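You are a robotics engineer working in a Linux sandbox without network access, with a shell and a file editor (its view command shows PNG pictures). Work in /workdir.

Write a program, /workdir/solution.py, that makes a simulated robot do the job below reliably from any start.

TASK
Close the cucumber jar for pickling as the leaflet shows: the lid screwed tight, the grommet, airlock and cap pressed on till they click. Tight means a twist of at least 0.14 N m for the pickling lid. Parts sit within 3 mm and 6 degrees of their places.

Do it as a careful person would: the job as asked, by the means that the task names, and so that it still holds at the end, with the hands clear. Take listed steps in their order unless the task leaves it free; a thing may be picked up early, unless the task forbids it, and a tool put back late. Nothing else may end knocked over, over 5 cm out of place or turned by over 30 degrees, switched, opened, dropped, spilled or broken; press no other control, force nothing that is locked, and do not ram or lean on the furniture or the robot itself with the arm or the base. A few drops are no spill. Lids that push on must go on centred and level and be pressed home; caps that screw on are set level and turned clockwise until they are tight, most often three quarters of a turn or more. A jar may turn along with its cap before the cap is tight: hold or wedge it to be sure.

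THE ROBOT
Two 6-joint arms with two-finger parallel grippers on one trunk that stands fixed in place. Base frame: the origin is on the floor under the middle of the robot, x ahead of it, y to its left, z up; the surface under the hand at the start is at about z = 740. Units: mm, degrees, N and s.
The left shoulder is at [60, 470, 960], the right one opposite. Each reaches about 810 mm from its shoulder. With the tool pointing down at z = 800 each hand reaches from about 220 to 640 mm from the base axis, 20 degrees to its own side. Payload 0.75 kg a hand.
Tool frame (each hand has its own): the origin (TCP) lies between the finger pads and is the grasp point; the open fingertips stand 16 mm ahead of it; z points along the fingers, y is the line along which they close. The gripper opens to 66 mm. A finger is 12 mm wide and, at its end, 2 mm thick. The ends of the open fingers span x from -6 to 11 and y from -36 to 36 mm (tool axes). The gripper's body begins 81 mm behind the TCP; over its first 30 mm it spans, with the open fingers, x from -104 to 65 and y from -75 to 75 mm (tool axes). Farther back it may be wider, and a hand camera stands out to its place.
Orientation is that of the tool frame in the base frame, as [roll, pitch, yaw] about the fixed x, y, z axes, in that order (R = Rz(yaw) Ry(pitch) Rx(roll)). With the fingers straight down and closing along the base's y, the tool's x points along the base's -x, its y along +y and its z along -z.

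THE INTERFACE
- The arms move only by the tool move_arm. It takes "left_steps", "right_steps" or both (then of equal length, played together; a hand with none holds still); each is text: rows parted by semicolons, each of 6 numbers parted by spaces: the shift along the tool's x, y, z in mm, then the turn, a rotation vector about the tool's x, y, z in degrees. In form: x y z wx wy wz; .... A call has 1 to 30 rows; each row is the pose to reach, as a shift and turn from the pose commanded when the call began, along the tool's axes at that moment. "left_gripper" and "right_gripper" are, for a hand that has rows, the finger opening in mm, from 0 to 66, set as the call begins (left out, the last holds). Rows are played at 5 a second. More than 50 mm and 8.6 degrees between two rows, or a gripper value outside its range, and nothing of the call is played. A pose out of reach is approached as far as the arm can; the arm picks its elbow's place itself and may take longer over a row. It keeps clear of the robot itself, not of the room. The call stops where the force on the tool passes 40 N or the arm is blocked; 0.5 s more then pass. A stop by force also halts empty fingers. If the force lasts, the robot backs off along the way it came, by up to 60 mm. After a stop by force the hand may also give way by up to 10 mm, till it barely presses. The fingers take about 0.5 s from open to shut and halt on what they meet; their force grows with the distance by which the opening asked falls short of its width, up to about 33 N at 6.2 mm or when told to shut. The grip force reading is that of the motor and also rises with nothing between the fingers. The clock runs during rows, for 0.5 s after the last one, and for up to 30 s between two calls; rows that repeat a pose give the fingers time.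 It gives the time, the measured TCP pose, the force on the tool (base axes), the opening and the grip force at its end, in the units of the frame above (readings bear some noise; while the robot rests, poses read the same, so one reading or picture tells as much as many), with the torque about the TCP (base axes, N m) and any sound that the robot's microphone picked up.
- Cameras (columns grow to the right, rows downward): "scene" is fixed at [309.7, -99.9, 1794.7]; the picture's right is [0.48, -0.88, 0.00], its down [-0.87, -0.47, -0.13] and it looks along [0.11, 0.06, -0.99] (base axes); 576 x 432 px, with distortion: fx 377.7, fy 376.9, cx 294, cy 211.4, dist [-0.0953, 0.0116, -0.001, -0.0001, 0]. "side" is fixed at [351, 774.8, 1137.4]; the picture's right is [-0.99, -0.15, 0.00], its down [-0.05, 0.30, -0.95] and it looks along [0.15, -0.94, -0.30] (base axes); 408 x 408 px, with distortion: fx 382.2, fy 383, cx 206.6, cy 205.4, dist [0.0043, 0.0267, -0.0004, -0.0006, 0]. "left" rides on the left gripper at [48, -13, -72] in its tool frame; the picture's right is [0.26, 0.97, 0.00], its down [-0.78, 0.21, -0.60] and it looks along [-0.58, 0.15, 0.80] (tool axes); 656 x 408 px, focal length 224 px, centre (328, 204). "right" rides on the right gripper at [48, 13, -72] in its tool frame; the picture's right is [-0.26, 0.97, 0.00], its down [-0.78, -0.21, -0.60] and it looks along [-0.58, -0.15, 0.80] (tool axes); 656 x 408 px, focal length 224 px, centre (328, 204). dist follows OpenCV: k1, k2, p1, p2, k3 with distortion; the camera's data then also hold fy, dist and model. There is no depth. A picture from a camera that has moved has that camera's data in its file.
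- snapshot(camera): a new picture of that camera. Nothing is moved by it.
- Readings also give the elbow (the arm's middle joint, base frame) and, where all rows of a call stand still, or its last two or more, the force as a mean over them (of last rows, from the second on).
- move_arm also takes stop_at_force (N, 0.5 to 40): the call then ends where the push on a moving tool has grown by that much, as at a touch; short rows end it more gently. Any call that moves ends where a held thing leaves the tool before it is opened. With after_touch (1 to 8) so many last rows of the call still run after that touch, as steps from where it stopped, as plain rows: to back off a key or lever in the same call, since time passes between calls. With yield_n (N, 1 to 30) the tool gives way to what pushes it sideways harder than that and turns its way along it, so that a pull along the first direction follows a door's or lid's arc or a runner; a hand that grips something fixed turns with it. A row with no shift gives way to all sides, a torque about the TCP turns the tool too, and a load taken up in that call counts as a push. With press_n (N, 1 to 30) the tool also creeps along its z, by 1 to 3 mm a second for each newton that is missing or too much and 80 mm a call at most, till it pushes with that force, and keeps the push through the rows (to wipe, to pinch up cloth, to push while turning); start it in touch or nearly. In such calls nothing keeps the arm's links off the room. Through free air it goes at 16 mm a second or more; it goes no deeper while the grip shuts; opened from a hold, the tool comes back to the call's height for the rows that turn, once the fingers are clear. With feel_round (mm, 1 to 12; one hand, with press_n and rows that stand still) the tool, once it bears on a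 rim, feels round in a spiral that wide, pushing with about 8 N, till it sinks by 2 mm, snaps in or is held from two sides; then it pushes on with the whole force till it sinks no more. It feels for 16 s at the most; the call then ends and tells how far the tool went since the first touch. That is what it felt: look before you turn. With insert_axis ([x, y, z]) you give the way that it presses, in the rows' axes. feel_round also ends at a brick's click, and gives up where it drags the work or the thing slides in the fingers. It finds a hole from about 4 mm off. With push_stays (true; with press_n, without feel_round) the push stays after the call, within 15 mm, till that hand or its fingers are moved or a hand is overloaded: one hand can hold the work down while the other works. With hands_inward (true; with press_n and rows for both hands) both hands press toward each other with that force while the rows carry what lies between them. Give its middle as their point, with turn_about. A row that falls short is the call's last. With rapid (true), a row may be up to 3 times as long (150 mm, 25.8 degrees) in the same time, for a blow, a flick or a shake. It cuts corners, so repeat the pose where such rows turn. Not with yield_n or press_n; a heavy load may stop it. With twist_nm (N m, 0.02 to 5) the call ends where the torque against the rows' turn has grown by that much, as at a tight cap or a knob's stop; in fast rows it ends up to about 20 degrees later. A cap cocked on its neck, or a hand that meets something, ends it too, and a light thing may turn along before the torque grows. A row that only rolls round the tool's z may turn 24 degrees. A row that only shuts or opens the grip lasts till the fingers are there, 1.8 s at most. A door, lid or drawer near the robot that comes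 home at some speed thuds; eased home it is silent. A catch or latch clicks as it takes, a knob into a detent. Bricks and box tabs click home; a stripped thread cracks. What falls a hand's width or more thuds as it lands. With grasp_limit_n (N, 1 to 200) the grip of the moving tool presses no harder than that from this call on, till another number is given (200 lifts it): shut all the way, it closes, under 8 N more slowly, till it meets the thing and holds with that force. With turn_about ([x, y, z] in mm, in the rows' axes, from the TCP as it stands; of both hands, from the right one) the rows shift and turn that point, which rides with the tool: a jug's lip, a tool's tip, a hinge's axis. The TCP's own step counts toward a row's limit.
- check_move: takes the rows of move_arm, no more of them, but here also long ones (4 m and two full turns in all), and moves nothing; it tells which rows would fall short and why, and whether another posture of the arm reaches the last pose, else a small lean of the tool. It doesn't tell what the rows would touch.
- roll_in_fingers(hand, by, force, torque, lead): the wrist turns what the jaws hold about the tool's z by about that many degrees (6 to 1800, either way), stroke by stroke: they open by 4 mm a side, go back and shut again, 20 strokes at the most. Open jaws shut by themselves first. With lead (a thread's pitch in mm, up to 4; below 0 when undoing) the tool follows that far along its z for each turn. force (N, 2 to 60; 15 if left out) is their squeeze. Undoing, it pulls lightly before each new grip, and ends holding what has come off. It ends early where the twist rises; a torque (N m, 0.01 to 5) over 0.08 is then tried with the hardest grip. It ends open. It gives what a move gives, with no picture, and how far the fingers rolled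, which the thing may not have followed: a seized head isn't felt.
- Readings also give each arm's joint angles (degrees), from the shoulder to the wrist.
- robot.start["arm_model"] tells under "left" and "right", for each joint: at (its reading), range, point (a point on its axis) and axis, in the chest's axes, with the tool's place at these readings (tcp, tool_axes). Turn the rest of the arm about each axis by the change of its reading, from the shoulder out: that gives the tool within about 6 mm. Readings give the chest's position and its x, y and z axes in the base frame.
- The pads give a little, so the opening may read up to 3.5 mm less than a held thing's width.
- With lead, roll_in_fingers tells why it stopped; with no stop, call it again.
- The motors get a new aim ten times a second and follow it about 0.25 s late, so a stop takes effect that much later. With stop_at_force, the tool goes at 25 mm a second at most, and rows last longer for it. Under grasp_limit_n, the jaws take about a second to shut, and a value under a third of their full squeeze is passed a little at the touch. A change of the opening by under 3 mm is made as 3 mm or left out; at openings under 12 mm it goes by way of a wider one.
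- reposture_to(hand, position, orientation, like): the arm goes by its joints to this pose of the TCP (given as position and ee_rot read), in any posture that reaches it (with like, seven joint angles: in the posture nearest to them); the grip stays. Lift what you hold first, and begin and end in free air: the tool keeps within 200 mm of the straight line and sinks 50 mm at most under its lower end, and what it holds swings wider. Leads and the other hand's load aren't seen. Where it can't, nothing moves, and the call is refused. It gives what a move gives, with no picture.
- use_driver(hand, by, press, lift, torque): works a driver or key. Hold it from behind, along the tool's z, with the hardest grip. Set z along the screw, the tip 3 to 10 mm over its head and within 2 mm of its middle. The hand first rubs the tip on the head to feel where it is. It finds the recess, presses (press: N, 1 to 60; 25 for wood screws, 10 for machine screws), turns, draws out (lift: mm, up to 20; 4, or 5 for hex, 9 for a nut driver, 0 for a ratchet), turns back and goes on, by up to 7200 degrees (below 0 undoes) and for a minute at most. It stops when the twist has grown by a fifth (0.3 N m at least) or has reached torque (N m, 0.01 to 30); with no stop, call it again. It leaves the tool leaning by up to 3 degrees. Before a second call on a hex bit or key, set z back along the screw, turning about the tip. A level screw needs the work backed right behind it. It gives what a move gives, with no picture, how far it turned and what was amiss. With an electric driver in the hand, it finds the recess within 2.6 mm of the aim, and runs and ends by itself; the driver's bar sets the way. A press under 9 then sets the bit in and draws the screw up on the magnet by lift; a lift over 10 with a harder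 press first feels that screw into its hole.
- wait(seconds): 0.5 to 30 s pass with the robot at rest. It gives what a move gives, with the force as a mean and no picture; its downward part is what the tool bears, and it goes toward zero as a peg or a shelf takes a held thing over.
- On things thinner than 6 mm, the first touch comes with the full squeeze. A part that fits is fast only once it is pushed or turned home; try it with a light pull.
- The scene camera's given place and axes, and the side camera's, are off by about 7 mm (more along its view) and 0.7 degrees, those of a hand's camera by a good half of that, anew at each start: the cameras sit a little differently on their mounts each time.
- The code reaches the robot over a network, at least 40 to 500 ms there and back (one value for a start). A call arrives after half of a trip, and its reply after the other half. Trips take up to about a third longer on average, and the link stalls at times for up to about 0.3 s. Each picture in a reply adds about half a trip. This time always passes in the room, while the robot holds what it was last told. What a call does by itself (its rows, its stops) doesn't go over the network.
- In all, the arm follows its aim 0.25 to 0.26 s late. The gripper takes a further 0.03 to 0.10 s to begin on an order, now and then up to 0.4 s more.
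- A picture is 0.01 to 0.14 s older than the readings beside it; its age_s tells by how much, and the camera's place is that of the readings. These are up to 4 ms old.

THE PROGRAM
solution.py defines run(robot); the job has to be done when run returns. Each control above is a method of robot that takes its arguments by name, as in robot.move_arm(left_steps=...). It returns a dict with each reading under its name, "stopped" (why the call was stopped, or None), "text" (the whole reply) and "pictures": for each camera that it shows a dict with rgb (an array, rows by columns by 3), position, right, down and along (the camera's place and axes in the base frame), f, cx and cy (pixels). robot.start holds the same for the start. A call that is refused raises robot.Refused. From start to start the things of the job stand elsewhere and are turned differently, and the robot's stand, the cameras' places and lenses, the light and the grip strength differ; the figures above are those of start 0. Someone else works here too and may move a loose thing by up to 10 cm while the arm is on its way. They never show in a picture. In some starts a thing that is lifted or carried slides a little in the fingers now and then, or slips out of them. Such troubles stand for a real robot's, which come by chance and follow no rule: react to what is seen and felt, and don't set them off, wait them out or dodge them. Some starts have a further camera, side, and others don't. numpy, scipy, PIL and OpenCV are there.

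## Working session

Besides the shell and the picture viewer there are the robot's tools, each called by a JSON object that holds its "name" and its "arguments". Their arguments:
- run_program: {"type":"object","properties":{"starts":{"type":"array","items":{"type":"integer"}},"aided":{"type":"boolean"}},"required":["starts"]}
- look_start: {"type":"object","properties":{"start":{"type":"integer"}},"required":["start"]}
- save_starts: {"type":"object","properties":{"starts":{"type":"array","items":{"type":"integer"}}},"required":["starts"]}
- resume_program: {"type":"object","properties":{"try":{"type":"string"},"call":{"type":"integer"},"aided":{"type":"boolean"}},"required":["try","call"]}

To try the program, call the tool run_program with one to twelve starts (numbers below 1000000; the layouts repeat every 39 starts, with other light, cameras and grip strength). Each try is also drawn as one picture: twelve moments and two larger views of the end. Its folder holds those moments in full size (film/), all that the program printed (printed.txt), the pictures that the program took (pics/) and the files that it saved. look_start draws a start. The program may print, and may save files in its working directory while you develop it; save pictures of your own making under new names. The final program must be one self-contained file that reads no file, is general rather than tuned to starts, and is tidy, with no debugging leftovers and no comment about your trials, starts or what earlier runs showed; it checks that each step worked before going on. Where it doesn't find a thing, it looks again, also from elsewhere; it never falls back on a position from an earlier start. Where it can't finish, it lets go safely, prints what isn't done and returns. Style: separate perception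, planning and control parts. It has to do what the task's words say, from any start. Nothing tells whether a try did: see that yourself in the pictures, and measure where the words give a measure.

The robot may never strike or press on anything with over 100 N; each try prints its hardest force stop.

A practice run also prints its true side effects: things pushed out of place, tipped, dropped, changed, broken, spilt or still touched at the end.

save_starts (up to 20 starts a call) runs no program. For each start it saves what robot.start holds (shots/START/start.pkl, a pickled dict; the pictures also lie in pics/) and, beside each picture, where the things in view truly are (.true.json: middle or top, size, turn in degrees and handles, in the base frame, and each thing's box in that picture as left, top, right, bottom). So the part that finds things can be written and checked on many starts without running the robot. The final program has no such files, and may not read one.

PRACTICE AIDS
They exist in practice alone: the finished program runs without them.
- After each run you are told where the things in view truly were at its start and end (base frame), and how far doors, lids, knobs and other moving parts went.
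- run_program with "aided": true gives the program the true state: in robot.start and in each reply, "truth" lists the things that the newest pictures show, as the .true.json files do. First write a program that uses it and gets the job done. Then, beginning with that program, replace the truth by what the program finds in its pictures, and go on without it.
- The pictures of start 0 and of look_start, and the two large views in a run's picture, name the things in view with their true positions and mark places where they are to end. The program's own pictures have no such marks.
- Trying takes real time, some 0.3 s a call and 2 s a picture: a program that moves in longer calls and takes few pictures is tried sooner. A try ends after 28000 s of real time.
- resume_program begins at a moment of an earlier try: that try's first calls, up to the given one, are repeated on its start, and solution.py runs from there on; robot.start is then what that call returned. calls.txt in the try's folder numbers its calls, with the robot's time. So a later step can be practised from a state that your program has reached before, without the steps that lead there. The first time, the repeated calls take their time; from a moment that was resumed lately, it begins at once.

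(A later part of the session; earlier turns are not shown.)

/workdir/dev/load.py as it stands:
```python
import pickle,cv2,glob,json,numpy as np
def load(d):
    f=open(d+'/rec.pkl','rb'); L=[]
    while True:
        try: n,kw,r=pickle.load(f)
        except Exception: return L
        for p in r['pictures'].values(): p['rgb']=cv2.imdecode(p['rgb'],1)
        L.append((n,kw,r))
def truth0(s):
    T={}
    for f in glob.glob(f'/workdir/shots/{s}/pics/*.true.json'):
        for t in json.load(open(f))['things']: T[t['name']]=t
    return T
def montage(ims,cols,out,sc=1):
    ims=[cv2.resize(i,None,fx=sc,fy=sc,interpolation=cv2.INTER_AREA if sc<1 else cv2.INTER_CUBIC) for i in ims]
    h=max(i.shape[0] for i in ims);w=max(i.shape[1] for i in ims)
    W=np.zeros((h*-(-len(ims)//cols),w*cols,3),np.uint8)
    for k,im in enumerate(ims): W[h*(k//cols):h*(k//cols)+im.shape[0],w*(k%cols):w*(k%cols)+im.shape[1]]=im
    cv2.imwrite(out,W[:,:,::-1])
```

```bash
cd /workdir && sed -n 1,70p runs/019_start9/log.txt | cut -c1-170; cat dev/t_prof.py | head -30; cat dev/t_survey.py | head -30
```

```text
  1   1.7   mv l 5 p [ 259.6  199.4 1059.3] lead [-0.2  3.   2.7] F [ 2.2 -3.3  1.4] [0.08 0.06 0.09] g 66.1 0.0  
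  4   4.1   mv l 6 p [ 430.4  191.8 1049.9] lead [ 2.1 -1.4 -3.5] F [-4.1  2.7 -3.1] [ 0.01 -0.03  0.05] g 66.1 0.1  
  7   6.4   mv l 6 p [ 440.   298.4 1038.3] lead [-1.   4.2  4.8] F [ 5.6 -1.8  1. ] [ 0.01  0.03 -0.01] g 66.1 0.2  
 10  10.0   mv l 12 p [ 380.2  399.8 1050.8] lead [-2.2  1.5  0.9] F [ 3.1 -1.6  1.1] [0.05 0.05 0.03] g 66.1 0.1  
 13  12.8   mv l 8 p [ 291.8  300.9 1068.4] lead [-0.3 -2.9 -0.2] F [-3.   2.2 -1.5] [-0.06 -0.02 -0.05] g 66.1 0.0  
 16  15.5   mv l 8 p [ 299.6  538.  1111.3] lead [-2.4  2.4 -0.3] F [2.4 0.3 2.1] [-0.03  0.04  0.01] g 66.1 0.0  
 17  15.5 CHECKPOINT press call 17
 17  15.5 PICK press right tilt 0 head 60 cost 0.6 [364.06  16.19 759.25]
 18  25.2   mv r 19 p [365.8  10.6 833.7] lead [-0.7 -0.2 -8.7] F [-2.3 -3.5  0.6] [-0.04  0.07  0.04] g 25.9 0.0  
 19  25.2     fit p19 press 0.92/0.95/0.93 d [ 0.5  1.5 -1.1] 0.0 deg foot [364.5  17.7 738.9] 
 19  25.2     fit p19 press 0.93/0.95/0.93 d [ 0.2  0.3 -0.4] 0.0 deg foot [364.5  16.7 739.6] 
 20  26.9   mv r 3 p [366.6  13.5 782.9] lead [ -2.4  -3.3 -10.9] F [0.6 1.6 0.7] [-0.06 -0.02  0.01] g 25.9 0.1  
 21  28.1   mv r 2 p [364.7  10.3 770.2] lead [-1.6  0.  -4.4] F [-4.4 -6.6  1.3] [ 0.04 -0.03  0.03] g 25.9 0.1  
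 22  29.2   mv r 2 p [367.6  16.2 779. ] lead [-1.2  0.1 -4.1] F [-4.4 -7.7  0.8] [ 0.02 -0.03  0.07] g 25.9 0.1  
 23  30.3   mv r 2 p [367.7  16.1 779. ] lead [-2.3 -2.7 -7.5] F [-1.3 -2.1  0.8] [0.05 0.   0.06] g 25.9 0.0  
 24  31.4   mv r 2 p [365.8  12.6 774.2] lead [-1.8 -1.8 -6.1] F [-2.6 -4.1  0.3] [0.08 0.   0.02] g 25.9 0.1  
 25  33.0   mv r 4 p [366.1  12.9 774.2] lead [-0.3 -0.3 -0. ] F [-0.18 -0.01  0.92] [0.13 0.   0.  ] g 12.6 23.1  
 26  34.5   mv r 4 p [367.1  12.  825.7] lead [ 0.7  3.7 13.6] F [ 0.5  0.4 -2.4] [ 0.01 -0.07  0.02] g 12.6 22.9  
 27  34.5     fit p27 press 0.90/0.49/0.93 d [0.  0.3 0.8] 0.5 deg foot [365.8  16.3 791.9] 
 27  34.5 held [-1.15  0.01 -2.26] [ 0.01  0.   -1.  ]
 28  37.0   mv r 7 p [297.6 -63.4 986.9] lead [-4.8 -1.2  3.6] F [3.3 5.4 1.2] [ 0.02 -0.04  0.02] g 12.6 22.8  
 29  37.0     fit p29 jar 0.82/0.77/0.79 d [ 0.3 -0.7 -0.1] 0.0 deg foot [ 340.1 -134.6  739.9] 
 29  37.0     fit p29 jar 0.82/0.77/0.79 d [ 0. -0. -0.] 0.0 deg foot [ 340.1 -134.6  739.9] 
 29  37.0     fit p29 press 0.81/0.49/0.92 d [ 0.1 -0.  -0.2] 0.2 deg foot [294.7 -57.9 953.2] 
 30  39.0   mv r 4 p [ 340.5 -136.6  957. ] lead [ 1.6 -3.5  3.6] F [3.  3.8 0.4] [ 0.    0.   -0.05] g 12.6 22.8  
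 31  40.2   mv r 2 p [ 340.8 -139.   947.9] lead [ 1.5 -3.4 -2.9] F [1.7 2.6 0.5] [-0.01  0.05 -0.05] g 12.6 23.0  
 32  41.3   mv r 2 p [ 342.4 -140.1  944.1] lead [ 0.3 -2.9 -1.9] F [0.7 3.7 0.1] [-0.01  0.06 -0.05] g 12.6 22.3  
 32  41.3     off [ 0.6 -0.1 49.4]
 33  42.4   mv r 2 p [ 341.8 -141.2  941.5] lead [-0.1 -1.6 -2.5] F [1.6 2.9 0.7] [-0.05  0.02 -0.01] g 12.6 22.7  
 33  42.4     off [-0.1 -1.2 46.8]
 34  43.4   mv r 2 p [ 341.4 -140.4  941.1] lead [ 0.3 -1.4 -2.1] F [ 1.7  2.2 -0.3] [-0.08 -0.01 -0.02] g 12.6 22.6  
 34  43.4     off [-0.5 -0.2 46.4]
 35  44.5   mv r 2 p [ 342.4 -140.   939.2] lead [-0.1 -2.  -3.2] F [1.9 2.5 1. ] [-0.04  0.05 -0.02] g 12.6 23.3  
 35  44.5     off [ 0.7  0.4 44.6]
 36  45.6   mv r 2 p [ 341.5 -140.8  935.7] lead [-0.2 -1.6 -2.7] F [1.2 2.5 1. ] [-0.04  0.07 -0.05] g 12.6 22.9  
 36  45.6     off [-0.2 -0.4 41.1]
 37  46.7   mv r 2 p [ 341.3 -141.1  931.5] lead [ 0.1 -1.1 -7. ] F [0.6 0.5 2.2] [-0.06  0.06 -0.03] g 12.6 21.9  
 37  46.7     off [-0.4 -0.8 36.9]
 38  47.9   mv r 3 p [ 342.2 -140.   919.2] lead [-0.3 -1.2 -6.7] F [ 0.1 -0.7  0.8] [-0.03  0.06  0.02] g 12.6 22.7  
 38  47.9     off [ 0.2 -0.2 24.5]
 39  49.2   mv r 3 p [ 342.8 -139.3  908.1] lead [-1.1 -1.7 -7.5] F [-0.3  0.7  2. ] [-0.03  0.03  0.06] g 12.6 22.5  
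 39  49.2     off [ 0.6  0.2 13.4]
 40  50.5   mv r 3 p [ 342.3 -139.6  898.9] lead [-1.7 -2.1 -6.8] F [0.6 0.5 1.8] [-0.08  0.08  0.04] g 12.6 23.0  
 40  50.5     off [0.4 0.1 4.2]
 41  51.5   mv r 2 p [ 342.2 -139.6  896.4] lead [-1.9 -2.1 -7.7] F [-0.1  0.3  4.2] [-0.06  0.19  0.04] g 12.6 22.3  
 41  51.5     off [0.4 0.1 1.7]
 42  52.6   mv r 2 p [ 342.3 -139.7  896.2] lead [ -2.2  -2.1 -10.9] F [ 0.3 -0.1  9. ] [0.01 0.06 0.08] g 12.6 23.0  
 42  52.6     off [0.5 0.  1.5]
 43  52.6 TRUTH jar [337.0, -137.0, 823.0] [740.0, 905.0] yaw -139.0 tilt 0 | press [338.0, -138.0, 881.0] [862.0, 901.0] yaw -122.0 tilt 0 |
 44  54.4   mv r 2 p [ 342.5 -139.4  896.1] lead [-0.2 -0.3  0.1] F [ 1.5  1.4 -0.4] [ 0.04  0.01 -0.03] g 25.5 0.1  
 45  55.9   mv r 4 p [ 342.2 -141.2  970.3] lead [0.8 2.  9. ] F [-0.5 -0.4 -1.7] [ 0.   -0.06 -0.02] g 25.5 0.1  
 46  57.2   mv r 3 p [ 343.9 -119.5  973.2] lead [-1.7  3.4 -2.8] F [-4.  -4.  -1.1] [ 0.   -0.03  0.08] g 25.5 0.1  
 47  57.2     fit p47 press 0.96/1.00/0.94 d [ 0.6  0.3 -0.1] 0.0 deg foot [ 340.8 -134.4  862.4] 
 47  57.2     fit p47 press 0.96/1.00/0.94 d [-0.  0. -0.] 0.0 deg foot [ 340.8 -134.4  862.4] 
 48  57.2 TRUTH jar [337.0, -137.0, 823.0] [740.0, 905.0] yaw -139.0 tilt 0 | press [338.0, -138.0, 881.0] [862.0, 901.0] yaw -122.0 tilt 0 | press [338.0, -138.0, 881.0]
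 48  57.2 CHECKPOINT weight call 48
 48  57.2 PICK weight left tilt -6 head 310 cost 1.0 [295.46 167.8  756.85]
 49  61.8   mv r 13 p [ 304.  -538.7 1111. ] lead [-4.  -1.3 -1. ] F [ 2.8 -0.4  1.1] [-0.02 -0.06 -0.05] g 25.5 0.1  
 50  65.2   mv l 14 p [298.1 168.6 833.8] lead [-2.5 -3.2 -3.8] F [-0.5  1.7  1.1] [ 0.04  0.06 -0.02] g 37.1 0.0  
 51  65.2     fit p51 weight 0.94/0.95/0.92 d [ 0.4 -0.2 -0.2] 0.0 deg foot [295.8 167.6 739.8] 
 51  65.2     fit p51 weight 0.94/0.95/0.92 d [-0.  -0.1 -0.1] 0.0 deg foot [295.5 167.6 739.9] 
 52  67.0   mv l 3 p [297.1 167.4 780. ] lead [-3.5  1.2 -5.9] F [0.9 0.2 1.1] [ 0.07  0.02 -0.02] g 37.1 0.0  
 53  68.0   mv l 2 p [294.4 166.6 773.4] lead [-1.5  1.2 -4.5] F [-0.7  0.6  1.5] [-0.01 -0.04 -0.06] g 37.1 0.2  
 54  69.1   mv l 2 p [296.7 165.2 771.9] lead [-1.7  1.7 -3.3] F [0.1 0.4 1.6] [ 0.01  0.03 -0.05] g 37.1 0.1  
 55  70.2   mv l 2 p [297.8 163.2 775.7] lead [-0.2 -0.4 -2.1] F [-1.8  2.   0.8] [0.02 0.01 0.03] g 37.1 0.1  
 56  71.2   mv l 2 p [297.1 164.5 775.9] lead [-0.5  0.5 -3.3] F [-1.9  1.6  0.3] [-0.08 -0.02  0.04] g 37.1 0.1  
 57  72.7   mv l 4 p [296.9 164.3 775.9] lead [ 0.2  0.2 -0. ] F [0.03 0.21 0.23] [ 0.11  0.   -0.01] g 29.0 33.0  
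 58  73.9   mv l 3 p [296.6 165.7 827.4] lead [ 1.8 -3.5  8.3] F [ 0.1 -0.2 -4.2] [-0.04  0.    0.04] g 29.0 32.4  
 59  73.9     fit p59 weight 0.73/0.65/0.97 d [-0.9  0.2 -0.1] 0.8 deg foot [294.5 169.2 791.3] 
 59  73.9 held [ 1.45 -0.39  1.5 ] [ 0.13 -0.01 -0.99]
"""Refits part profiles to the recorded close views of run 019."""
import sys,re,io; sys.path.insert(0,'dev')
from load import *
G={'__name__':'solution'}; exec(compile(open('runs/019_start12/solution.py').read(),'s','exec'),G); globals().update({k:v for k,v in G.items() if not k.startswith('__')})
from scipy.optimize import least_squares
class R: n=0
DBG['robot']=R(); DBG['f']=io.StringIO(); fit0=G['_fit']
TRUEZ={'press':862,'weight':865.4,'lid':891,'grommet':919.5,'cap':1000.7}
def cases(name):
    out=[]
    for s in (2,4,9,12):
        d=f'019_start{s}'; L=load('runs/'+d); order=[p.name for p in PARTS]+['end']
        try: job,_=restore(d+'/ck_'+order[order.index(name)+1])
        except Exception:
            if not __import__('os').path.exists('runs/'+d+'/ck_'+name+'.pkl'): continue
            job,_=restore(d+'/ck_'+name)
        seen={}
        for l in open(f'runs/{d}/log.txt'):
            m=re.search(r'fit p(\d+) %s (\S+) d .* foot \[(.*)\]'%name,l)
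            if m: seen[int(m[1])]=np.array(m[3].split(),float)
        grip=None
        for n,foot in seen.items():
            cam=L[n][1]['camera']; k=n
            while L[k][0]!='move_arm': k-=1
            v=job.rig.aim(View(cam,L[n][2]['pictures'][cam],L[k][2][cam+'_grip_width'])); held=L[k][2][cam+'_grip_force']>3
            if held:
                if L[k][2][cam+'_grip_width']<3: continue
                c=k
                while L[c][1].get(cam+'_gripper')!=0: c-=1
                if grip is None: continue
import sys,time; sys.path.insert(0,'dev')
from load import *
from sol import *
np.set_printoptions(precision=1,suppress=True,linewidth=170)
NAME={'jar':'cucumber jar','press':'pickle press','weight':'pickling weight','lid':'pickling lid','grommet':'grommet','airlock':'airlock','float':'airlock float','cap':'airlock cap','block':'airlock block'}
def views_of(L): return [View(c,p,65.9 if c in SIDES else None) for n,k,r in L[1:] for c,p in r['pictures'].items()]
def draw(v,things,sc=1,mask=True):
    im=np.clip(v.image,0,255).astype(np.uint8)
    if mask: im[cv2.morphologyEx(v.free,cv2.MORPH_GRADIENT,np.ones((2,2)))>.5]=(0,255,255)
    im=cv2.resize(im,None,fx=sc,fy=sc,interpolation=cv2.INTER_CUBIC)
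    for t in things:
        for u in v.project(outline(t,v.place,3*v.pixel_size(t.middle))[0]):
            x,y=np.round((u+.5)*sc-.5).astype(int)
            if 0<=x<im.shape[1] and 0<=y<im.shape[0]: im[y:y+1+(sc>1),x:x+1+(sc>1)]=(255,0,255)
    return im
def calibrate(V,verbose=False):
    rig=Rig(); t0=time.time()
    for c in rig.values:
        own=[v for v in V if v.camera==c]; rig.wood[c]=wood_tone(own)
        if c in SIDES: rig.learn_mount(own)
    for v in V: rig.aim(v)
    t1=time.time(); marks={}
    for sh in (PRESS,WEIGHT,LID,FLOAT,CAP):
        F=[(v,*search_table([v],sh)) for v in V]
        if verbose: print(sh.name,[(round(f[2],2),*(f[1].foot[:2].astype(int).tolist() if f[1] else [])) for f in F])
        F=[f for f in F if f[2]>.45]
        M=np.array([f[1].middle for f in F]); W=np.exp(-(np.linalg.norm(M-M[:,None],axis=2)/80)**2)*[f[2]**2 for f in F]; w=W[np.argmax(W.sum(1))]
        marks[sh]=rig.add_landmark(w@M/w.sum())
        for v,t,_ in F:
            if np.linalg.norm(t.middle-w@M/w.sum())<120: rig.add_sighting(v,marks[sh],t)
```

```bash
cd /workdir; for s in 2 12; do awk '/CHECKPOINT grommet/{f=1} /CHECKPOINT airlock/{f=0} f' runs/019_start$s/log.txt | cut -c1-150 | sed 's/lead \[[^]]*\]//' | head -48; echo; done
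```

```text
142 186.4 CHECKPOINT grommet call 142
142 186.4 PICK grommet right tilt 18 head 60 cost 1.1 [ 581.73 -167.08  748.15]
143 189.7   mv r 9 p [ 585.3 -161.4  833.6]  F [-4.9 -3.1  1.7] [-0.05  0.01  0.02] g 37.9 0.0  
144 189.7     fit p144 grommet 0.90/1.00/1.00 d [-0.8  0.7 -2.1] 0.0 deg foot [ 580.9 -166.4  737.9] 
144 189.7     fit p144 grommet 0.91/1.00/1.00 d [ 0.1  0.1 -0.2] 0.0 deg foot [ 581.  -166.3  737.7] 
145 191.3   mv r 3 p [ 584.5 -162.3  779. ]  F [-2.8 -0.2  1.1] [ 0.    0.07 -0.01] g 37.9 0.2  
146 192.4   mv r 2 p [ 583.2 -161.5  771.8]  F [2.5 0.7 1.2] [-0.03  0.06 -0.04] g 37.9 0.1  
147 194.6   mv r 8 p [ 585.  -161.3  773.3]  F [-0.46 -0.14  0.19] [ 0.04 -0.06 -0.01] g 20.4 3.5  
148 196.1   mv r 4 p [ 584.4 -161.6  825.1]  F [ 2.2  1.2 -1.5] [ 0.   -0.04  0.03] g 20.4 3.3  
149 196.1     fit p149 grommet 0.63/0.68/1.00 d [ 1.5  1.9 -2. ] 1.6 deg foot [ 584.2 -166.5  787.3] 
149 196.1 held [-0.15 -0.3   2.74] [-0.3  -0.01 -0.96]
150 199.3   mv r 10 p [ 476.   -43.1 1018.2]  F [-0.4 -0.1  0.6] [-0.06  0.04  0.06] g 20.4 3.4  
151 199.3     fit p151 lid 0.82/1.00/0.99 d [0.1 0.2 0.4] 0.0 deg foot [508.9 -74.6 891.1] 
151 199.3     fit p151 lid 0.82/1.00/0.99 d [-0. -0.  0.] 0.0 deg foot [508.8 -74.6 891.1] 
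151 199.3     fit p151 grommet 0.77/0.68/1.00 d [ 1.2  1.6 -0.9] 0.9 deg foot [483.4 -47.8 981.1] 
152 201.2   mv r 4 p [501.4 -67.2 987.5]  F [2.8 2.7 1.9] [-0.08  0.04 -0.06] g 20.4 4.2  
153 202.4   mv r 2 p [501.2 -68.3 967.2]  F [3.7 4.3 1.5] [-0.02  0.05  0.02] g 22.4 9.5  
154 203.5   mv r 2 p [502.8 -69.9 966.3]  F [ 1.8  1.8 -0.3] [-0.03  0.04  0.04] g 23.8 5.4  
154 203.5     off [-0.3 -1.1  9.5]
155 204.5   mv r 2 p [503.2 -69.  963.6]  F [ 0.7  0.6 -0.4] [ 0.08 -0.05  0.  ] g 23.8 5.0  
155 204.5     off [ 0.1 -0.1  6.8]
156 205.6   mv r 2 p [503.5 -69.2 961.5]  F [3.4 3.6 1.3] [-0.01  0.08 -0.02] g 23.8 5.6  
156 205.6     off [ 0.5 -0.2  4.7]
157 206.6   mv r 2 p [503.5 -69.1 959.5]  F [3.4 3.9 4. ] [-0.09  0.1  -0.06] g 23.8 4.7  
157 206.6     off [ 0.5 -0.1  2.7]
158 207.7   mv r 2 p [504.  -68.7 959.2]  F [4.3 3.2 4.7] [-0.14  0.06  0.06] g 23.8 5.4  
158 207.7     off [1.1 0.5 2.4]
159 207.7 TRUTH jar [509.0, -67.0, 822.0] [740.0, 905.0] yaw 82.0 tilt 0 | grommet [506.0, -69.0, 935.0] [926.0, 945.0] yaw -117.0 tilt 4 |
160 209.0   mv r 2 p [502.7 -69.4 957.9]  F [-3.1 -2.6 -2.4] [ 0.   -0.06 -0.03] g 37.8 0.1  
161 210.2   mv r 3 p [502.9 -69.6 999.7]  F [-6.9 -4.5 -1.2] [ 0.02 -0.06  0.05] g 37.8 0.0  
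162 210.2     fit p162 grommet 0.51/1.00/0.97 d [-0.2 -0.1 -0.9] 0.0 deg foot [508.7 -74.7 921. ] BAD
163 210.2 TRUTH jar [509.0, -67.0, 822.0] [740.0, 905.0] yaw 82.0 tilt 0 | press [509.0, -66.0, 881.0] [862.0, 901.0] yaw -9.0 tilt 0 | grommet [509.0
164 212.6   mv r 3 p [507.8 -64.8 990.1]  F [-3.6 -2.6 -0.9] [-0.06  0.   -0.03] g 15.8 0.0  
165 213.8   mv r 3 p [507.5 -65.9 967.3]  F [3.  2.9 0. ] [-0.03  0.07  0.04] g 15.8 0.0  
166 214.9   mv r 2 p [507.9 -64.6 966.9]  F [0.9 0.2 1.4] [-0.08  0.1  -0.02] g 15.8 0.1  
167 215.9   mv r 2 p [507.9 -64.3 961.6]  F [1.9 1.7 0.7] [-0.03  0.01 -0.03] g 15.8 0.0  
168 216.9   mv r 2 p [507.9 -64.4 959.1]  F [1.2 1.  3.8] [ 0.    0.02 -0.05] g 15.8 0.0  
169 218.4   mv r 4 p [507.2 -64.7 957.9]  F [ 2.26  2.02 10.18] [ 0.05 -0.1   0.  ] g 15.8 0.0  {'heard': 'snap'}
170 219.8   mv r 4 p [507.4 -64.5 957.8]  F [ 3.5  2.6 13.9] [-0.01  0.08  0.02] g 15.8 0.1  
171 221.3   mv r 4 p [507.4 -64.5 957.6]  F [ 0.4 -0.8 15.5] [ 0.05 -0.06  0.04] g 15.8 0.1  
172 222.7   mv r 4 p [507.4 -64.4 957.6]  F [ 5.2  4.6 22.1] [-0.05  0.1  -0.01] g 15.8 0.1  
173 224.2   mv r 4 p [507.5 -64.3 957.4]  F [ 4.   3.4 27.3] [0.   0.22 0.01] g 15.8 0.2  
174 225.6   mv r 4 p [507.6 -64.1 957.5]  F [ 4.   4.5 31.7] [-0.07  0.27  0.05] g 15.8 0.0  
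175 227.1   mv r 4 p [507.5 -64.1 957.4]  F [ 1.1  0.4 32.3] [0.02 0.1  0.06] g 15.8 0.1  
176 228.3   mv r 3 p [507.3 -64.9 958.3]  F [-0.8 -0.4  0.3] [ 0.06 -0.02  0.01] g 16.0 0.1  
177 229.5   mv r 3 p [ 508.   -64.9 1011.4]  F [-4.8 -5.9 -3.1] [ 0.03 -0.02  0.07] g 15.8 0.0  
178 229.5     fit p178 grommet 0.97/1.00/1.00 d [ 0.6  0.2 -4.5] 0.0 deg foot [509.4 -74.4 917.4] 
178 229.5     fit p178 grommet 0.96/1.00/1.00 d [ 0.2  0.2 -0.6] 0.0 deg foot [509.7 -74.2 916.8] 

133 174.7 CHECKPOINT grommet call 133
133 174.7 PICK grommet right tilt 6 head 30 cost 0.7 [ 579.39 -168.48  748.15]
134 179.0   mv r 15 p [ 577.2 -168.3  826.9]  F [-7.6 -4.7  0.6] [-0.05 -0.07  0.07] g 38.1 0.0  
135 179.0     fit p135 grommet 0.88/1.00/1.00 d [ 1.7  1.  -1.1] 0.0 deg foot [ 581.1 -167.4  738.9] 
135 179.0     fit p135 grommet 0.90/1.00/1.00 d [ 0.1  0.  -0.1] 0.0 deg foot [ 581.2 -167.4  738.7] 
136 180.5   mv r 3 p [ 578.4 -166.8  772.8]  F [1.3 1.4 1.7] [-0.04  0.02  0.  ] g 38.1 0.1  
137 181.5   mv r 2 p [ 577.3 -168.1  765.2]  F [1.8 1.5 0.7] [ 0.01  0.05 -0.01] g 38.1 0.0  
138 184.2   mv r 8 p [ 577.4 -168.4  765.8]  F [-2.9  -1.88  0.37] [0.   0.05 0.  ] g 20.8 5.8  
139 185.7   mv r 4 p [ 576.8 -168.2  816.1]  F [-0.5 -1.2 -2.1] [-0.02 -0.06  0.01] g 20.8 6.1  
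140 185.7     fit p140 grommet 0.54/0.61/1.00 d [ 0.9  0.3 -3.1] 0.3 deg foot [ 580.8 -166.1  786. ] BAD
140 185.7 held [-0.55  0.08 -0.95] [-0.1  -0.01 -0.99]
141 188.5   mv r 10 p [387.1 -22.7 999. ]  F [4.2 7.1 1.9] [-0.02  0.06 -0.01] g 20.8 5.4  
142 188.5     fit p142 lid 0.94/0.84/0.98 d [-0.1  0.2  0.2] 0.0 deg foot [389.1 -44.3 890.9] 
142 188.5     fit p142 lid 0.94/0.84/0.98 d [-0.  0.  0.] 0.0 deg foot [389.1 -44.3 890.9] 
142 188.5     fit p142 grommet 0.63/0.62/0.97 d [ 0.7  1.2 -3.1] 1.0 deg foot [388.5 -18.3 968.8] 
143 190.1   mv r 3 p [388.5 -47.5 975.5]  F [4.4 6.8 1.5] [-0.03  0.04 -0.06] g 20.8 6.3  
144 191.1   mv r 2 p [388.1 -48.  968.6]  F [3.7 5.2 1.6] [-0.02  0.01 -0.06] g 21.1 6.9  
145 192.1   mv r 2 p [388.6 -49.  964.4]  F [3.7 4.5 1. ] [-0.07  0.07  0.02] g 25.3 4.8  
145 192.1     off [ 0.6 -0.5 14.6]
146 193.1   mv r 2 p [387.4 -48.  960.1]  F [4.2 5.8 2. ] [-0.05  0.02 -0.03] g 25.6 6.4  
146 193.1     off [-0.7  0.7 10.4]
147 194.1   mv r 2 p [387.3 -48.2 959. ]  F [2.5 4.9 0.7] [-0.01  0.04 -0.05] g 25.6 6.1  
147 194.1     off [-0.8  0.5  9.3]
148 195.1   mv r 2 p [389.  -49.4 956.3]  F [2.8 5.1 0.4] [-0.02  0.01 -0.02] g 25.6 6.3  
148 195.1     off [ 1.2 -0.9  6.5]
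149 196.1   mv r 2 p [387.2 -48.9 953.4]  F [2.4 4.3 0.7] [-0.03 -0.01 -0.02] g 25.6 5.6  
149 196.1     off [-0.8 -0.3  3.7]
150 197.0   mv r 2 p [388.5 -47.7 949.9]  F [4.5 7.8 2.6] [-0.01  0.04 -0.02] g 25.6 6.0  
150 197.0     off [0.8 1.1 0.2]
151 198.0   mv r 2 p [388.5 -47.5 948.6]  F [4.8 7.4 2.6] [ 0.04  0.03 -0.01] g 25.6 5.9  
151 198.0     off [ 0.9  1.3 -1.1]
152 199.0   mv r 2 p [388.1 -48.4 946.8]  F [4.3 5.3 2.5] [ 0.13 -0.08 -0.04] g 25.6 5.6  
152 199.0     off [ 0.5  0.4 -2.9]
153 200.0   mv r 2 p [388.3 -48.  946.6]  F [5.8 8.3 4.7] [ 0.    0.02 -0.05] g 25.6 5.8  
153 200.0     off [ 0.9  1.  -3. ]
154 201.0   mv r 2 p [387.6 -49.1 946.4]  F [6.  7.6 6.5] [-0.01  0.04 -0.02] g 25.6 6.0  
154 201.0     off [ 0.2 -0.1 -3.2]
155 201.0 TRUTH jar [385.0, -49.0, 823.0] [740.0, 906.0] yaw -3.0 tilt 0 | grommet [384.0, -50.0, 929.0] [921.0, 938.0] yaw 99.0 tilt 1 |
156 202.2   mv r 2 p [387.  -49.8 945.4]  F [-0.3 -0.1 -0.4] [0.01 0.03 0.  ] g 37.4 0.3  
157 203.4   mv r 3 p [387.4 -49.4 989.8]  F [-4.2 -6.  -2. ] [-0.01 -0.07  0.04] g 37.4 0.1  
158 203.4     fit p158 grommet 0.96/1.00/1.00 d [1.1 0.9 1.4] 0.0 deg foot [390.2 -43.4 917.7] 
158 203.4     fit p158 grommet 0.97/1.00/1.00 d [-0.1 -0.   0.2] 0.0 deg foot [390.2 -43.4 917.9] 
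159 203.4 TRUTH jar [386.0, -48.0, 823.0] [740.0, 905.0] yaw -3.0 tilt 0 | press [386.0, -49.0, 881.0] [862.0, 901.0] yaw 90.0 tilt 0 | grommet [386.0
160 205.3   mv r 3 p [390.8 -44.9 977.6]  F [-2.9 -3.2 -0.7] [-0.01  0.    0.  ] g 18.6 0.0  
161 206.5   mv r 3 p [392.3 -43.3 961.8]  F [0.4 1.  1.4] [-0.05 -0.01  0.  ] g 15.4 0.1  
162 207.6   mv r 2 p [391.1 -45.  954.2]  F [-2.9 -3.9 -0.7] [ 0.   -0.03 -0.01] g 15.4 0.1  
163 208.5   mv r 2 p [392.9 -42.3 953.6]  F [-0.8 -1.9  1.5] [-0.03  0.1   0.03] g 15.4 0.1  
164 209.5   mv r 2 p [393.2 -41.8 953.3]  F [2.3 2.  9.6] [-0.11  0.15 -0.01] g 15.4 0.0  
```

```bash
cd /workdir && for s in 2 4 9 12; do echo S$s; awk '/STROKE/{f=1} /CHECKPOINT grommet/{f=0} f' runs/019_start$s/log.txt | grep -B1 -E "swung|STROKE" | grep -v "^--" | grep -v TRUTH | cut -c1-210 | sed 's/lead \[[^]]*\]//; s/p \[[^]]*\]//' | paste - - | cut -c1-230; done; grep -h "heard" runs/019_start*/log.txt | sed 's/lead \[[^]]*\]//' | cut -c1-150; ls runs/019_start9 | grep -v "^p[0-9]" | head -30
```

```text
S2
 96 109.3 STROKE right tilt 18 head 100 cost 4.0 120.0	105 125.6   mv r 16   F [-4.9 -6.2  3.8] [ 0.31 -0.05  0.09] g 40.0 32.4 {'twist_nm': 0.14} 
105 125.6     swung -108.0	112 139.4   mv r 16   F [-4.9 -5.1  2.1] [0.05 0.09 0.09] g 40.0 32.5 {'twist_nm': 0.14} 
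112 139.4     swung -108.0	120 153.5   mv r 16   F [-5.5 -4.6  3.8] [ 0.15 -0.1   0.03] g 40.0 32.4 {'twist_nm': 0.14} 
120 153.5     swung -108.0	128 167.9   mv r 16   F [-4.5 -5.5  6.5] [-0.02 -0.1   0.06] g 39.8 32.4 {'twist_nm': 0.14} 
128 167.9     swung -108.0	136 180.9   mv r 16   F [-1.7 -1.2  0. ] [-0.13 -0.26 -0.31] g 39.2 33.1 {'twist_nm': 0.14} {'stopped': 'stopped in row 8 (right hand): the torque grew by the amount asked; t
136 180.9     swung -40.0	137 182.6   mv r 5   F [ 1.3 -0.9 18.6] [-0.11  0.21  0.61] g 39.1 32.8  
137 182.6     swung -10.0	
S4
 96 120.6 STROKE right tilt 0 head 130 cost 3.4 160.0	103 141.4   mv r 21   F [2.  2.4 9.2] [-0.15  0.21  0.09] g 39.1 32.2 {'twist_nm': 0.14} 
103 141.4     swung -147.0	113 159.9   mv r 21   F [0.9 1.3 8.5] [-0.16  0.06  0.1 ] g 39.0 32.2 {'twist_nm': 0.14} 
113 159.9     swung -148.0	121 177.3   mv r 21   F [-0.1  0.6 -0.9] [-0.07 -0.13 -0.28] g 39.3 32.0 {'twist_nm': 0.14} {'stopped': 'stopped in row 21 (right hand): the torque grew by the amount aske
121 177.3     swung -147.0	122 179.0   mv r 5   F [ 1.8  1.1 21.8] [-0.12  0.1   0.37] g 39.1 31.3  
122 179.0     swung -11.0	
S9
112 142.7 STROKE right tilt 0 head 130 cost 3.4 160.0	119 162.9   mv r 21   F [ 1.   0.8 13.1] [-0.05 -0.02  0.05] g 40.2 32.9 {'twist_nm': 0.14} 
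119 162.9     swung -148.0	126 180.0   mv r 21   F [ 0.8 -0.5  8.9] [ 0.31 -0.08  0.09] g 40.6 33.5 {'twist_nm': 0.14} 
126 180.0     swung -147.0	133 195.9   mv r 21   F [ 0.8  0.3 11. ] [-0.11  0.01  0.13] g 40.9 32.9 {'twist_nm': 0.14} 
133 195.9     swung -147.0	140 208.3   mv r 21   F [1.2 1.6 2.4] [-0.16  0.22 -0.29] g 40.9 33.3 {'twist_nm': 0.14} {'stopped': 'stopped in row 4 (right hand): the torque grew by the amount asked
140 208.3     swung -17.0	141 210.0   mv r 5   F [ 2.3  0.3 16.2] [-0.02  0.05  0.37] g 40.9 33.3  
141 210.0     swung -10.0	
S12
 99 109.8 STROKE right tilt 0 head 130 cost 2.4 160.0	105 122.9   mv r 21   F [ 3.5  3.1 12.3] [-0.31  0.02  0.09] g 40.6 33.0 {'twist_nm': 0.14} 
105 122.9     swung -147.0	112 140.5   mv r 21   F [ 1.9  2.  12.2] [-0.27  0.24  0.05] g 40.6 33.0 {'twist_nm': 0.14} 
112 140.5     swung -148.0	120 159.1   mv r 21   F [ 3.2  3.7 11.6] [-0.35  0.18  0.26] g 40.3 32.8 {'twist_nm': 0.14} 
120 159.1     swung -147.0	127 169.8   mv r 21   F [-0.5  0.1  2.1] [ 0.04 -0.12 -0.28] g 40.0 33.1 {'twist_nm': 0.14} {'stopped': 'stopped in row 3 (right hand): the torque grew by the amount asked; t
127 169.8     swung -2.0	128 171.3   mv r 5   F [ 0.7 -1.6 19. ] [0.   0.12 0.63] g 40.0 32.6  
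128 171.3     swung -10.0	
168 215.1   mv r 4 p [392.8 -42.4 952.3]  F [-1.2 -2.7 21.6] [0.13 0.2  0.09] g 15.4 0.0  {'heard': 'snap'}
200 256.6   mv r 4 p [373.2 -49.3 968.5]  F [-1.9 -2.1 21.7] [-0.02  0.01 -0.01] g 31.4 33.1  {'heard': 'snap', 'stops so far': '1, the hardest at 40 
265 328.6   mv r 4 p [ 389.7  -45.8 1027.9]  F [ 1.3 -0.2 18.2] [-0.14  0.07 -0.03] g 6.7 0.4  {'heard': 'snap', 'stops so far': '1, the hardest at 40
269 334.1   mv r 4 p [ 389.8  -46.2 1027.9]  F [-1.9 -3.7 31.1] [0.   0.05 0.04] g 6.7 0.3  {'heard': 'pop', 'stops so far': '1, the hardest at 40 N'}
270 335.7   mv r 4 p [ 389.9  -45.6 1027.9]  F [-1.3 -0.6  4.2] [-0.04  0.09  0.01] g 6.7 0.1  {'stopped': 'stopped in row 4 (right hand): the force o
169 218.4   mv r 4 p [507.2 -64.7 957.9]  F [ 2.26  2.02 10.18] [ 0.05 -0.1   0.  ] g 15.8 0.0  {'heard': 'snap'}
209 276.4   mv l 4 p [503.7 -68.5 985.2]  F [-0.9  0.8 28.6] [-0.11 -0.18  0.02] g 32.8 33.0  {'heard': 'snap'}
158 222.7   mv r 4 p [353.9 -87.3 956.9]  F [ 2.5  2.  18.6] [ 0.    0.09 -0.03] g 16.0 0.0  {'heard': 'snap'}
190 268.1   mv r 4 p [ 353.9 -100.3  995.3]  F [ 2.2  4.7 20.5] [0.16 0.02 0.01] g 32.7 32.4  {'heard': 'snap', 'stops so far': '1, the hardest at 40 
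257 350.2   mv r 4 p [ 353.3  -89.9 1033.1]  F [-0.3  1.5 16.1] [-0.04  0.07 -0.05] g 6.1 0.1  {'heard': 'snap', 'stops so far': '1, the hardest at 40
260 354.7   mv r 4 p [ 353.1  -90.1 1032.9]  F [ 2.5  3.6 28.9] [-0.21  0.17 -0.06] g 6.1 0.0  {'heard': 'pop', 'stops so far': '1, the hardest at 40 
261 356.2   mv r 4 p [ 353.1  -90.1 1032.9]  F [ 0.6  1.  30.3] [-0.22  0.18 -0.07] g 6.1 0.0  {'heard': 'snap', 'stops so far': '1, the hardest at 40
177 253.5   mv r 4 p [ 347.1 -137.3  953. ]  F [ 2.3  2.4 16.4] [-0.03  0.25 -0.02] g 15.4 0.1  {'heard': 'snap'}
225 330.5   mv l 4 p [ 344.3 -130.6  993.1]  F [ 1.7 -5.1 22.5] [-0.09  0.04  0.02] g 32.9 33.0  {'heard': 'snap'}
296 415.0   mv r 4 p [ 347.1 -141.4 1029.1]  F [-0.6 -1.5 14.9] [ 0.1  -0.02 -0.02] g 7.3 0.0  {'heard': 'snap'}
calls.txt
ck_airlock.pkl
ck_cap.pkl
ck_end.pkl
ck_float.pkl
ck_grommet.pkl
ck_lid.pkl
ck_press.pkl
ck_weight.pkl
film
film.png
log.txt
pics
printed.txt
rec.pkl
solution.py
```

```bash
cd /workdir && awk '/CHECKPOINT float/{f=1} f' runs/019_start12/log.txt | cut -c1-190 | sed 's/lead \[[^]]*\]//' | head -75
```

```text
209 264.7 CHECKPOINT float call 209
209 264.7 PICK float right tilt 12 head 70 cost 1.1 [ 261.68 -126.32  760.5 ]
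210 270.6   mv r 23 p [ 257.8 -130.9  844.8]  F [0.1 0.  0.7] [-0.03  0.03 -0.03] g 30.4 0.0  {'stops so far': '1, the hardest at 40 N'}
211 270.6     fit p211 float 0.97/1.00/1.00 d [-0.1  0.7 -0.8] 0.0 deg foot [ 261.6 -125.7  739.2] 
211 270.6     fit p211 float 0.97/1.00/1.00 d [-0.1  0.3 -0.4] 0.0 deg foot [ 261.4 -126.   739.6] 
212 272.3   mv r 3 p [ 255.9 -128.8  792.6]  F [0.4 2.  2.2] [-0.09  0.01 -0.07] g 30.4 0.1  {'stops so far': '1, the hardest at 40 N'}
213 273.3   mv r 2 p [ 255.8 -128.7  786.9]  F [0.1 0.5 1.4] [-0.04  0.07 -0.06] g 30.4 0.0  {'stops so far': '1, the hardest at 40 N'}
214 274.7   mv r 4 p [ 255.7 -128.5  786.8]  F [ 0.96  1.1  -0.08] [-0.02 -0.01  0.01] g 22.1 8.3  {'stops so far': '1, the hardest at 40 N'}
215 276.0   mv r 3 p [ 258.6 -130.   841.9]  F [ 0.2 -0.7 -2.3] [ 0.06 -0.01  0.05] g 22.1 9.1  {'stops so far': '1, the hardest at 40 N'}
216 276.0     fit p216 float 1.00/0.70/0.97 d [ 0.5 -0.  -0. ] 1.1 deg foot [ 263.2 -126.8  794.7] 
216 276.0 held [-0.02 -0.58  0.08] [-0.19  0.01 -0.98]
217 279.2   mv r 12 p [ 386.2  -72.4 1077.8]  F [-3.2 -5.7 -4. ] [-0.03  0.11  0.1 ] g 22.1 8.4  {'stops so far': '1, the hardest at 40 N'}
218 279.2     fit p218 lid 0.89/0.62/1.00 d [ 0.7 -0.1  0.8] 0.0 deg foot [389.5 -44.4 891.7] 
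218 279.2     fit p218 lid 0.91/0.62/1.00 d [-0.  -0.   0.1] 0.0 deg foot [389.5 -44.5 891.8] 
218 279.2     fit p218 float 0.99/0.71/0.99 d [-0.6  0.3  0.7] 1.9 deg foot [ 386.6  -68.2 1030.5] 
219 280.8   mv r 3 p [ 390.2  -49.3 1082.5]  F [-4.2 -7.5 -4. ] [ 0.06 -0.01  0.04] g 22.1 8.2  {'stops so far': '1, the hardest at 40 N'}
220 281.8   mv r 2 p [ 390.8  -46.3 1066.7]  F [5.  5.9 3.8] [-0.01  0.08  0.03] g 22.1 8.5  {'stops so far': '1, the hardest at 40 N'}
221 282.8   mv r 2 p [ 390.6  -46.6 1062.2]  F [5.  6.5 3.6] [ 0.    0.06 -0.02] g 22.1 8.5  {'stops so far': '1, the hardest at 40 N'}
221 282.8     off [ 0.6  0.4 33.8]
222 283.8   mv r 2 p [ 389.7  -47.1 1057.7]  F [5.  7.6 3.4] [-0.01  0.05  0.05] g 22.1 8.2  {'stops so far': '1, the hardest at 40 N'}
222 283.8     off [-0.6 -0.4 29.3]
223 284.9   mv r 2 p [ 390.   -46.3 1055.4]  F [4.9 7.2 3.2] [0.   0.04 0.06] g 22.1 8.1  {'stops so far': '1, the hardest at 40 N'}
223 284.9     off [-0.2  0.4 26.9]
224 285.9   mv r 2 p [ 389.4  -47.6 1054.4]  F [-1.  -1.2 -2.2] [ 0.03 -0.02  0.06] g 22.1 8.5  {'stops so far': '1, the hardest at 40 N'}
224 285.9     off [-1.1 -1.2 25.9]
225 286.9   mv r 2 p [ 390.1  -46.4 1054.7]  F [1.7 2.8 0.5] [-0.01  0.05  0.06] g 22.1 7.9  {'stops so far': '1, the hardest at 40 N'}
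225 286.9     off [-0.2  0.3 26.2]
226 287.9   mv r 2 p [ 390.9  -45.6 1049.9]  F [3.7 5.3 1.7] [-0.04  0.06  0.07] g 22.1 8.4  {'stops so far': '1, the hardest at 40 N'}
226 287.9     off [ 0.6  1.  21.4]
227 289.1   mv r 3 p [ 391.9  -46.3 1036.8]  F [4.3 5.4 2.1] [-0.02 -0.03  0.01] g 22.1 8.6  {'stops so far': '1, the hardest at 40 N'}
227 289.1     off [ 1.3 -0.3  8.2]
228 290.0   mv r 2 p [ 390.   -46.4 1029.5]  F [3.5 4.3 1. ] [-0.07  0.01  0.04] g 22.1 8.9  {'stops so far': '1, the hardest at 40 N'}
228 290.0     off [-1.3 -0.6  1. ]
229 290.0 TRUTH jar [386.0, -48.0, 823.0] [740.0, 905.0] yaw -3.0 tilt 0 | float [385.0, -48.0, 1003.0] [981.0, 1025.0] yaw 64.0 tilt 5 |
230 291.2   mv r 2 p [ 389.5  -46.9 1029.5]  F [-1.5 -3.6 -2.6] [0.05 0.01 0.02] g 31.0 0.1  {'stops so far': '1, the hardest at 40 N'}
231 292.4   mv r 3 p [ 390.   -44.8 1092.6]  F [ 0.4 -0.3  0.1] [-0.07  0.03 -0.04] g 31.0 0.0  {'stops so far': '1, the hardest at 40 N'}
232 293.7   mv r 3 p [ 389.4  -69.  1084.5]  F [5.2 6.2 3.5] [-0.01 -0.01 -0.06] g 31.0 0.1  {'stops so far': '1, the hardest at 40 N'}
233 293.7     fit p233 float 0.56/0.97/0.45 d [-2.9  0.4 -0.8] 0.0 deg foot [386.6 -44.1 981.2] 
233 293.7     fit p233 float 0.59/0.95/0.45 d [ 0.2  0.3 -0. ] 0.0 deg foot [386.8 -43.8 981.2] 
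234 293.7 TRUTH jar [386.0, -48.0, 823.0] [740.0, 905.0] yaw -3.0 tilt 0 | press [386.0, -49.0, 881.0] [862.0, 901.0] yaw 90.0 tilt 0 | float [383.0, -50.0, 971.0] [950.0, 992.0] yaw 63.0 ti
234 293.7 CHECKPOINT cap call 234
234 293.7 PICK cap right tilt 12 head 10 cost 1.0 [ 529.65 -390.68  745.8 ]
235 297.4   mv r 13 p [ 526.3 -389.4  819.6]  F [0.8 0.7 1.3] [-0.01  0.03  0.  ] g 50.9 0.1  {'stops so far': '1, the hardest at 40 N'}
236 297.4     fit p236 cap 0.89/1.00/1.00 d [-0.3 -0.4  1.9] 0.0 deg foot [ 529.3 -391.1  741.9] 
236 297.4     fit p236 cap 0.84/1.00/1.00 d [-0.3 -0.2  1.2] 0.0 deg foot [ 529.5 -391.4  741.2] 
237 298.9   mv r 3 p [ 523.6 -388.1  768.5]  F [1.3 0.7 1.5] [0.   0.05 0.01] g 50.9 0.0  {'stops so far': '1, the hardest at 40 N'}
238 299.9   mv r 2 p [ 523.4 -388.2  762.1]  F [ 1.1 -0.2  1. ] [-0.02  0.07 -0.01] g 50.9 0.1  {'stops so far': '1, the hardest at 40 N'}
239 301.3   mv r 4 p [ 523.5 -388.6  762. ]  F [0.12 0.33 0.23] [0.03 0.02 0.02] g 39.4 7.8  {'stops so far': '1, the hardest at 40 N'}
240 302.5   mv r 3 p [ 522.9 -389.2  815.4]  F [-1.2 -0.2 -3.1] [ 0.02 -0.03 -0.02] g 39.4 8.2  {'stops so far': '1, the hardest at 40 N'}
241 302.5     fit p241 cap 0.95/0.74/0.99 d [-0.5  0.3  0. ] 1.8 deg foot [ 528.2 -390.   794.7] 
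241 302.5 held [ 0.43  0.4  -0.03] [-0.24 -0.01 -0.97]
242 306.5   mv r 15 p [ 362.5  -49.  1078.1]  F [-3.5 -5.8 -4. ] [0.03 0.   0.  ] g 39.4 8.2  {'stops so far': '1, the hardest at 40 N'}
243 306.5     fit p243 lid 0.89/0.67/1.00 d [-0.2  0.1  0. ] 0.0 deg foot [389.3 -44.3 891.8] 
243 306.5     fit p243 lid 0.89/0.67/1.00 d [ 0. -0.  0.] 0.0 deg foot [389.3 -44.3 891.8] 
243 306.5     fit p243 cap 0.97/0.73/1.00 d [0.2 0.3 0.2] 1.1 deg foot [ 363.5  -43.8 1057.7] 
244 308.0   mv r 3 p [ 386.5  -48.6 1055.2]  F [2.  2.1 1.4] [-0.04  0.01 -0.05] g 39.4 8.4  {'stops so far': '1, the hardest at 40 N'}
245 309.0   mv r 2 p [ 386.3  -48.7 1034.1]  F [4.4 5.1 1.3] [-0.04  0.   -0.04] g 39.4 8.3  {'stops so far': '1, the hardest at 40 N'}
246 310.0   mv r 2 p [ 388.4  -50.  1033.6]  F [3.1 4.2 0.9] [ 0.07 -0.01  0.06] g 39.4 8.1  {'stops so far': '1, the hardest at 40 N'}
246 310.0     off [ 1.2 -0.6 13.2]
247 311.0   mv r 2 p [ 386.7  -50.1 1033.2]  F [ 0.4  2.  -1.1] [ 0.03 -0.05 -0.03] g 39.4 8.0  {'stops so far': '1, the hardest at 40 N'}
247 311.0     off [-0.7 -0.6 12.9]
248 312.0   mv r 2 p [ 387.7  -48.6 1033. ]  F [3.3 5.3 1.5] [-0.05  0.   -0.01] g 39.4 7.7  {'stops so far': '1, the hardest at 40 N'}
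248 312.0     off [ 0.4  1.  12.8]
249 313.0   mv r 2 p [ 387.2  -49.1 1028.6]  F [3.  5.8 1.7] [-0.05  0.07 -0.08] g 39.4 8.0  {'stops so far': '1, the hardest at 40 N'}
249 313.0     off [-0.1  0.4  8.4]
250 314.0   mv r 2 p [ 386.8  -49.8 1025.2]  F [1.8 3.4 0.7] [ 0.01 -0.01 -0.02] g 39.4 8.0  {'stops so far': '1, the hardest at 40 N'}
250 314.0     off [-0.6 -0.4  4.9]
251 315.0   mv r 2 p [ 387.4  -49.4 1022.9]  F [2.2 3.3 0.8] [ 0.08  0.05 -0.06] g 39.4 8.6  {'stops so far': '1, the hardest at 40 N'}
251 315.0     off [0.2 0.1 2.7]
252 315.9   mv r 2 p [ 387.4  -49.3 1022.5]  F [3.2 4.5 4.6] [-0.01  0.09 -0.05] g 39.4 7.8  {'stops so far': '1, the hardest at 40 N'}
252 315.9     off [0.3 0.2 2.3]
253 315.9 TRUTH jar [386.0, -48.0, 823.0] [740.0, 905.0] yaw -3.0 tilt 0 | cap [386.0, -48.0, 1008.0] [1001.0, 1015.0] yaw -51.0 tilt 1 |
254 317.1   mv r 2 p [ 387.2  -49.3 1022.3]  F [1.1 1.2 0.5] [ 0.    0.09 -0.07] g 51.5 0.0  {'stops so far': '1, the hardest at 40 N'}
255 318.3   mv r 3 p [ 386.8  -50.  1061.9]  F [-4.3 -4.3 -2.8] [ 0.   -0.04 -0.02] g 51.5 0.1  {'stops so far': '1, the hardest at 40 N'}
256 318.3     fit p256 cap 0.90/1.00/1.00 d [ 0.2 -0.2  0.1] 0.0 deg foot [ 389.6  -44.5 1002.3] 
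```

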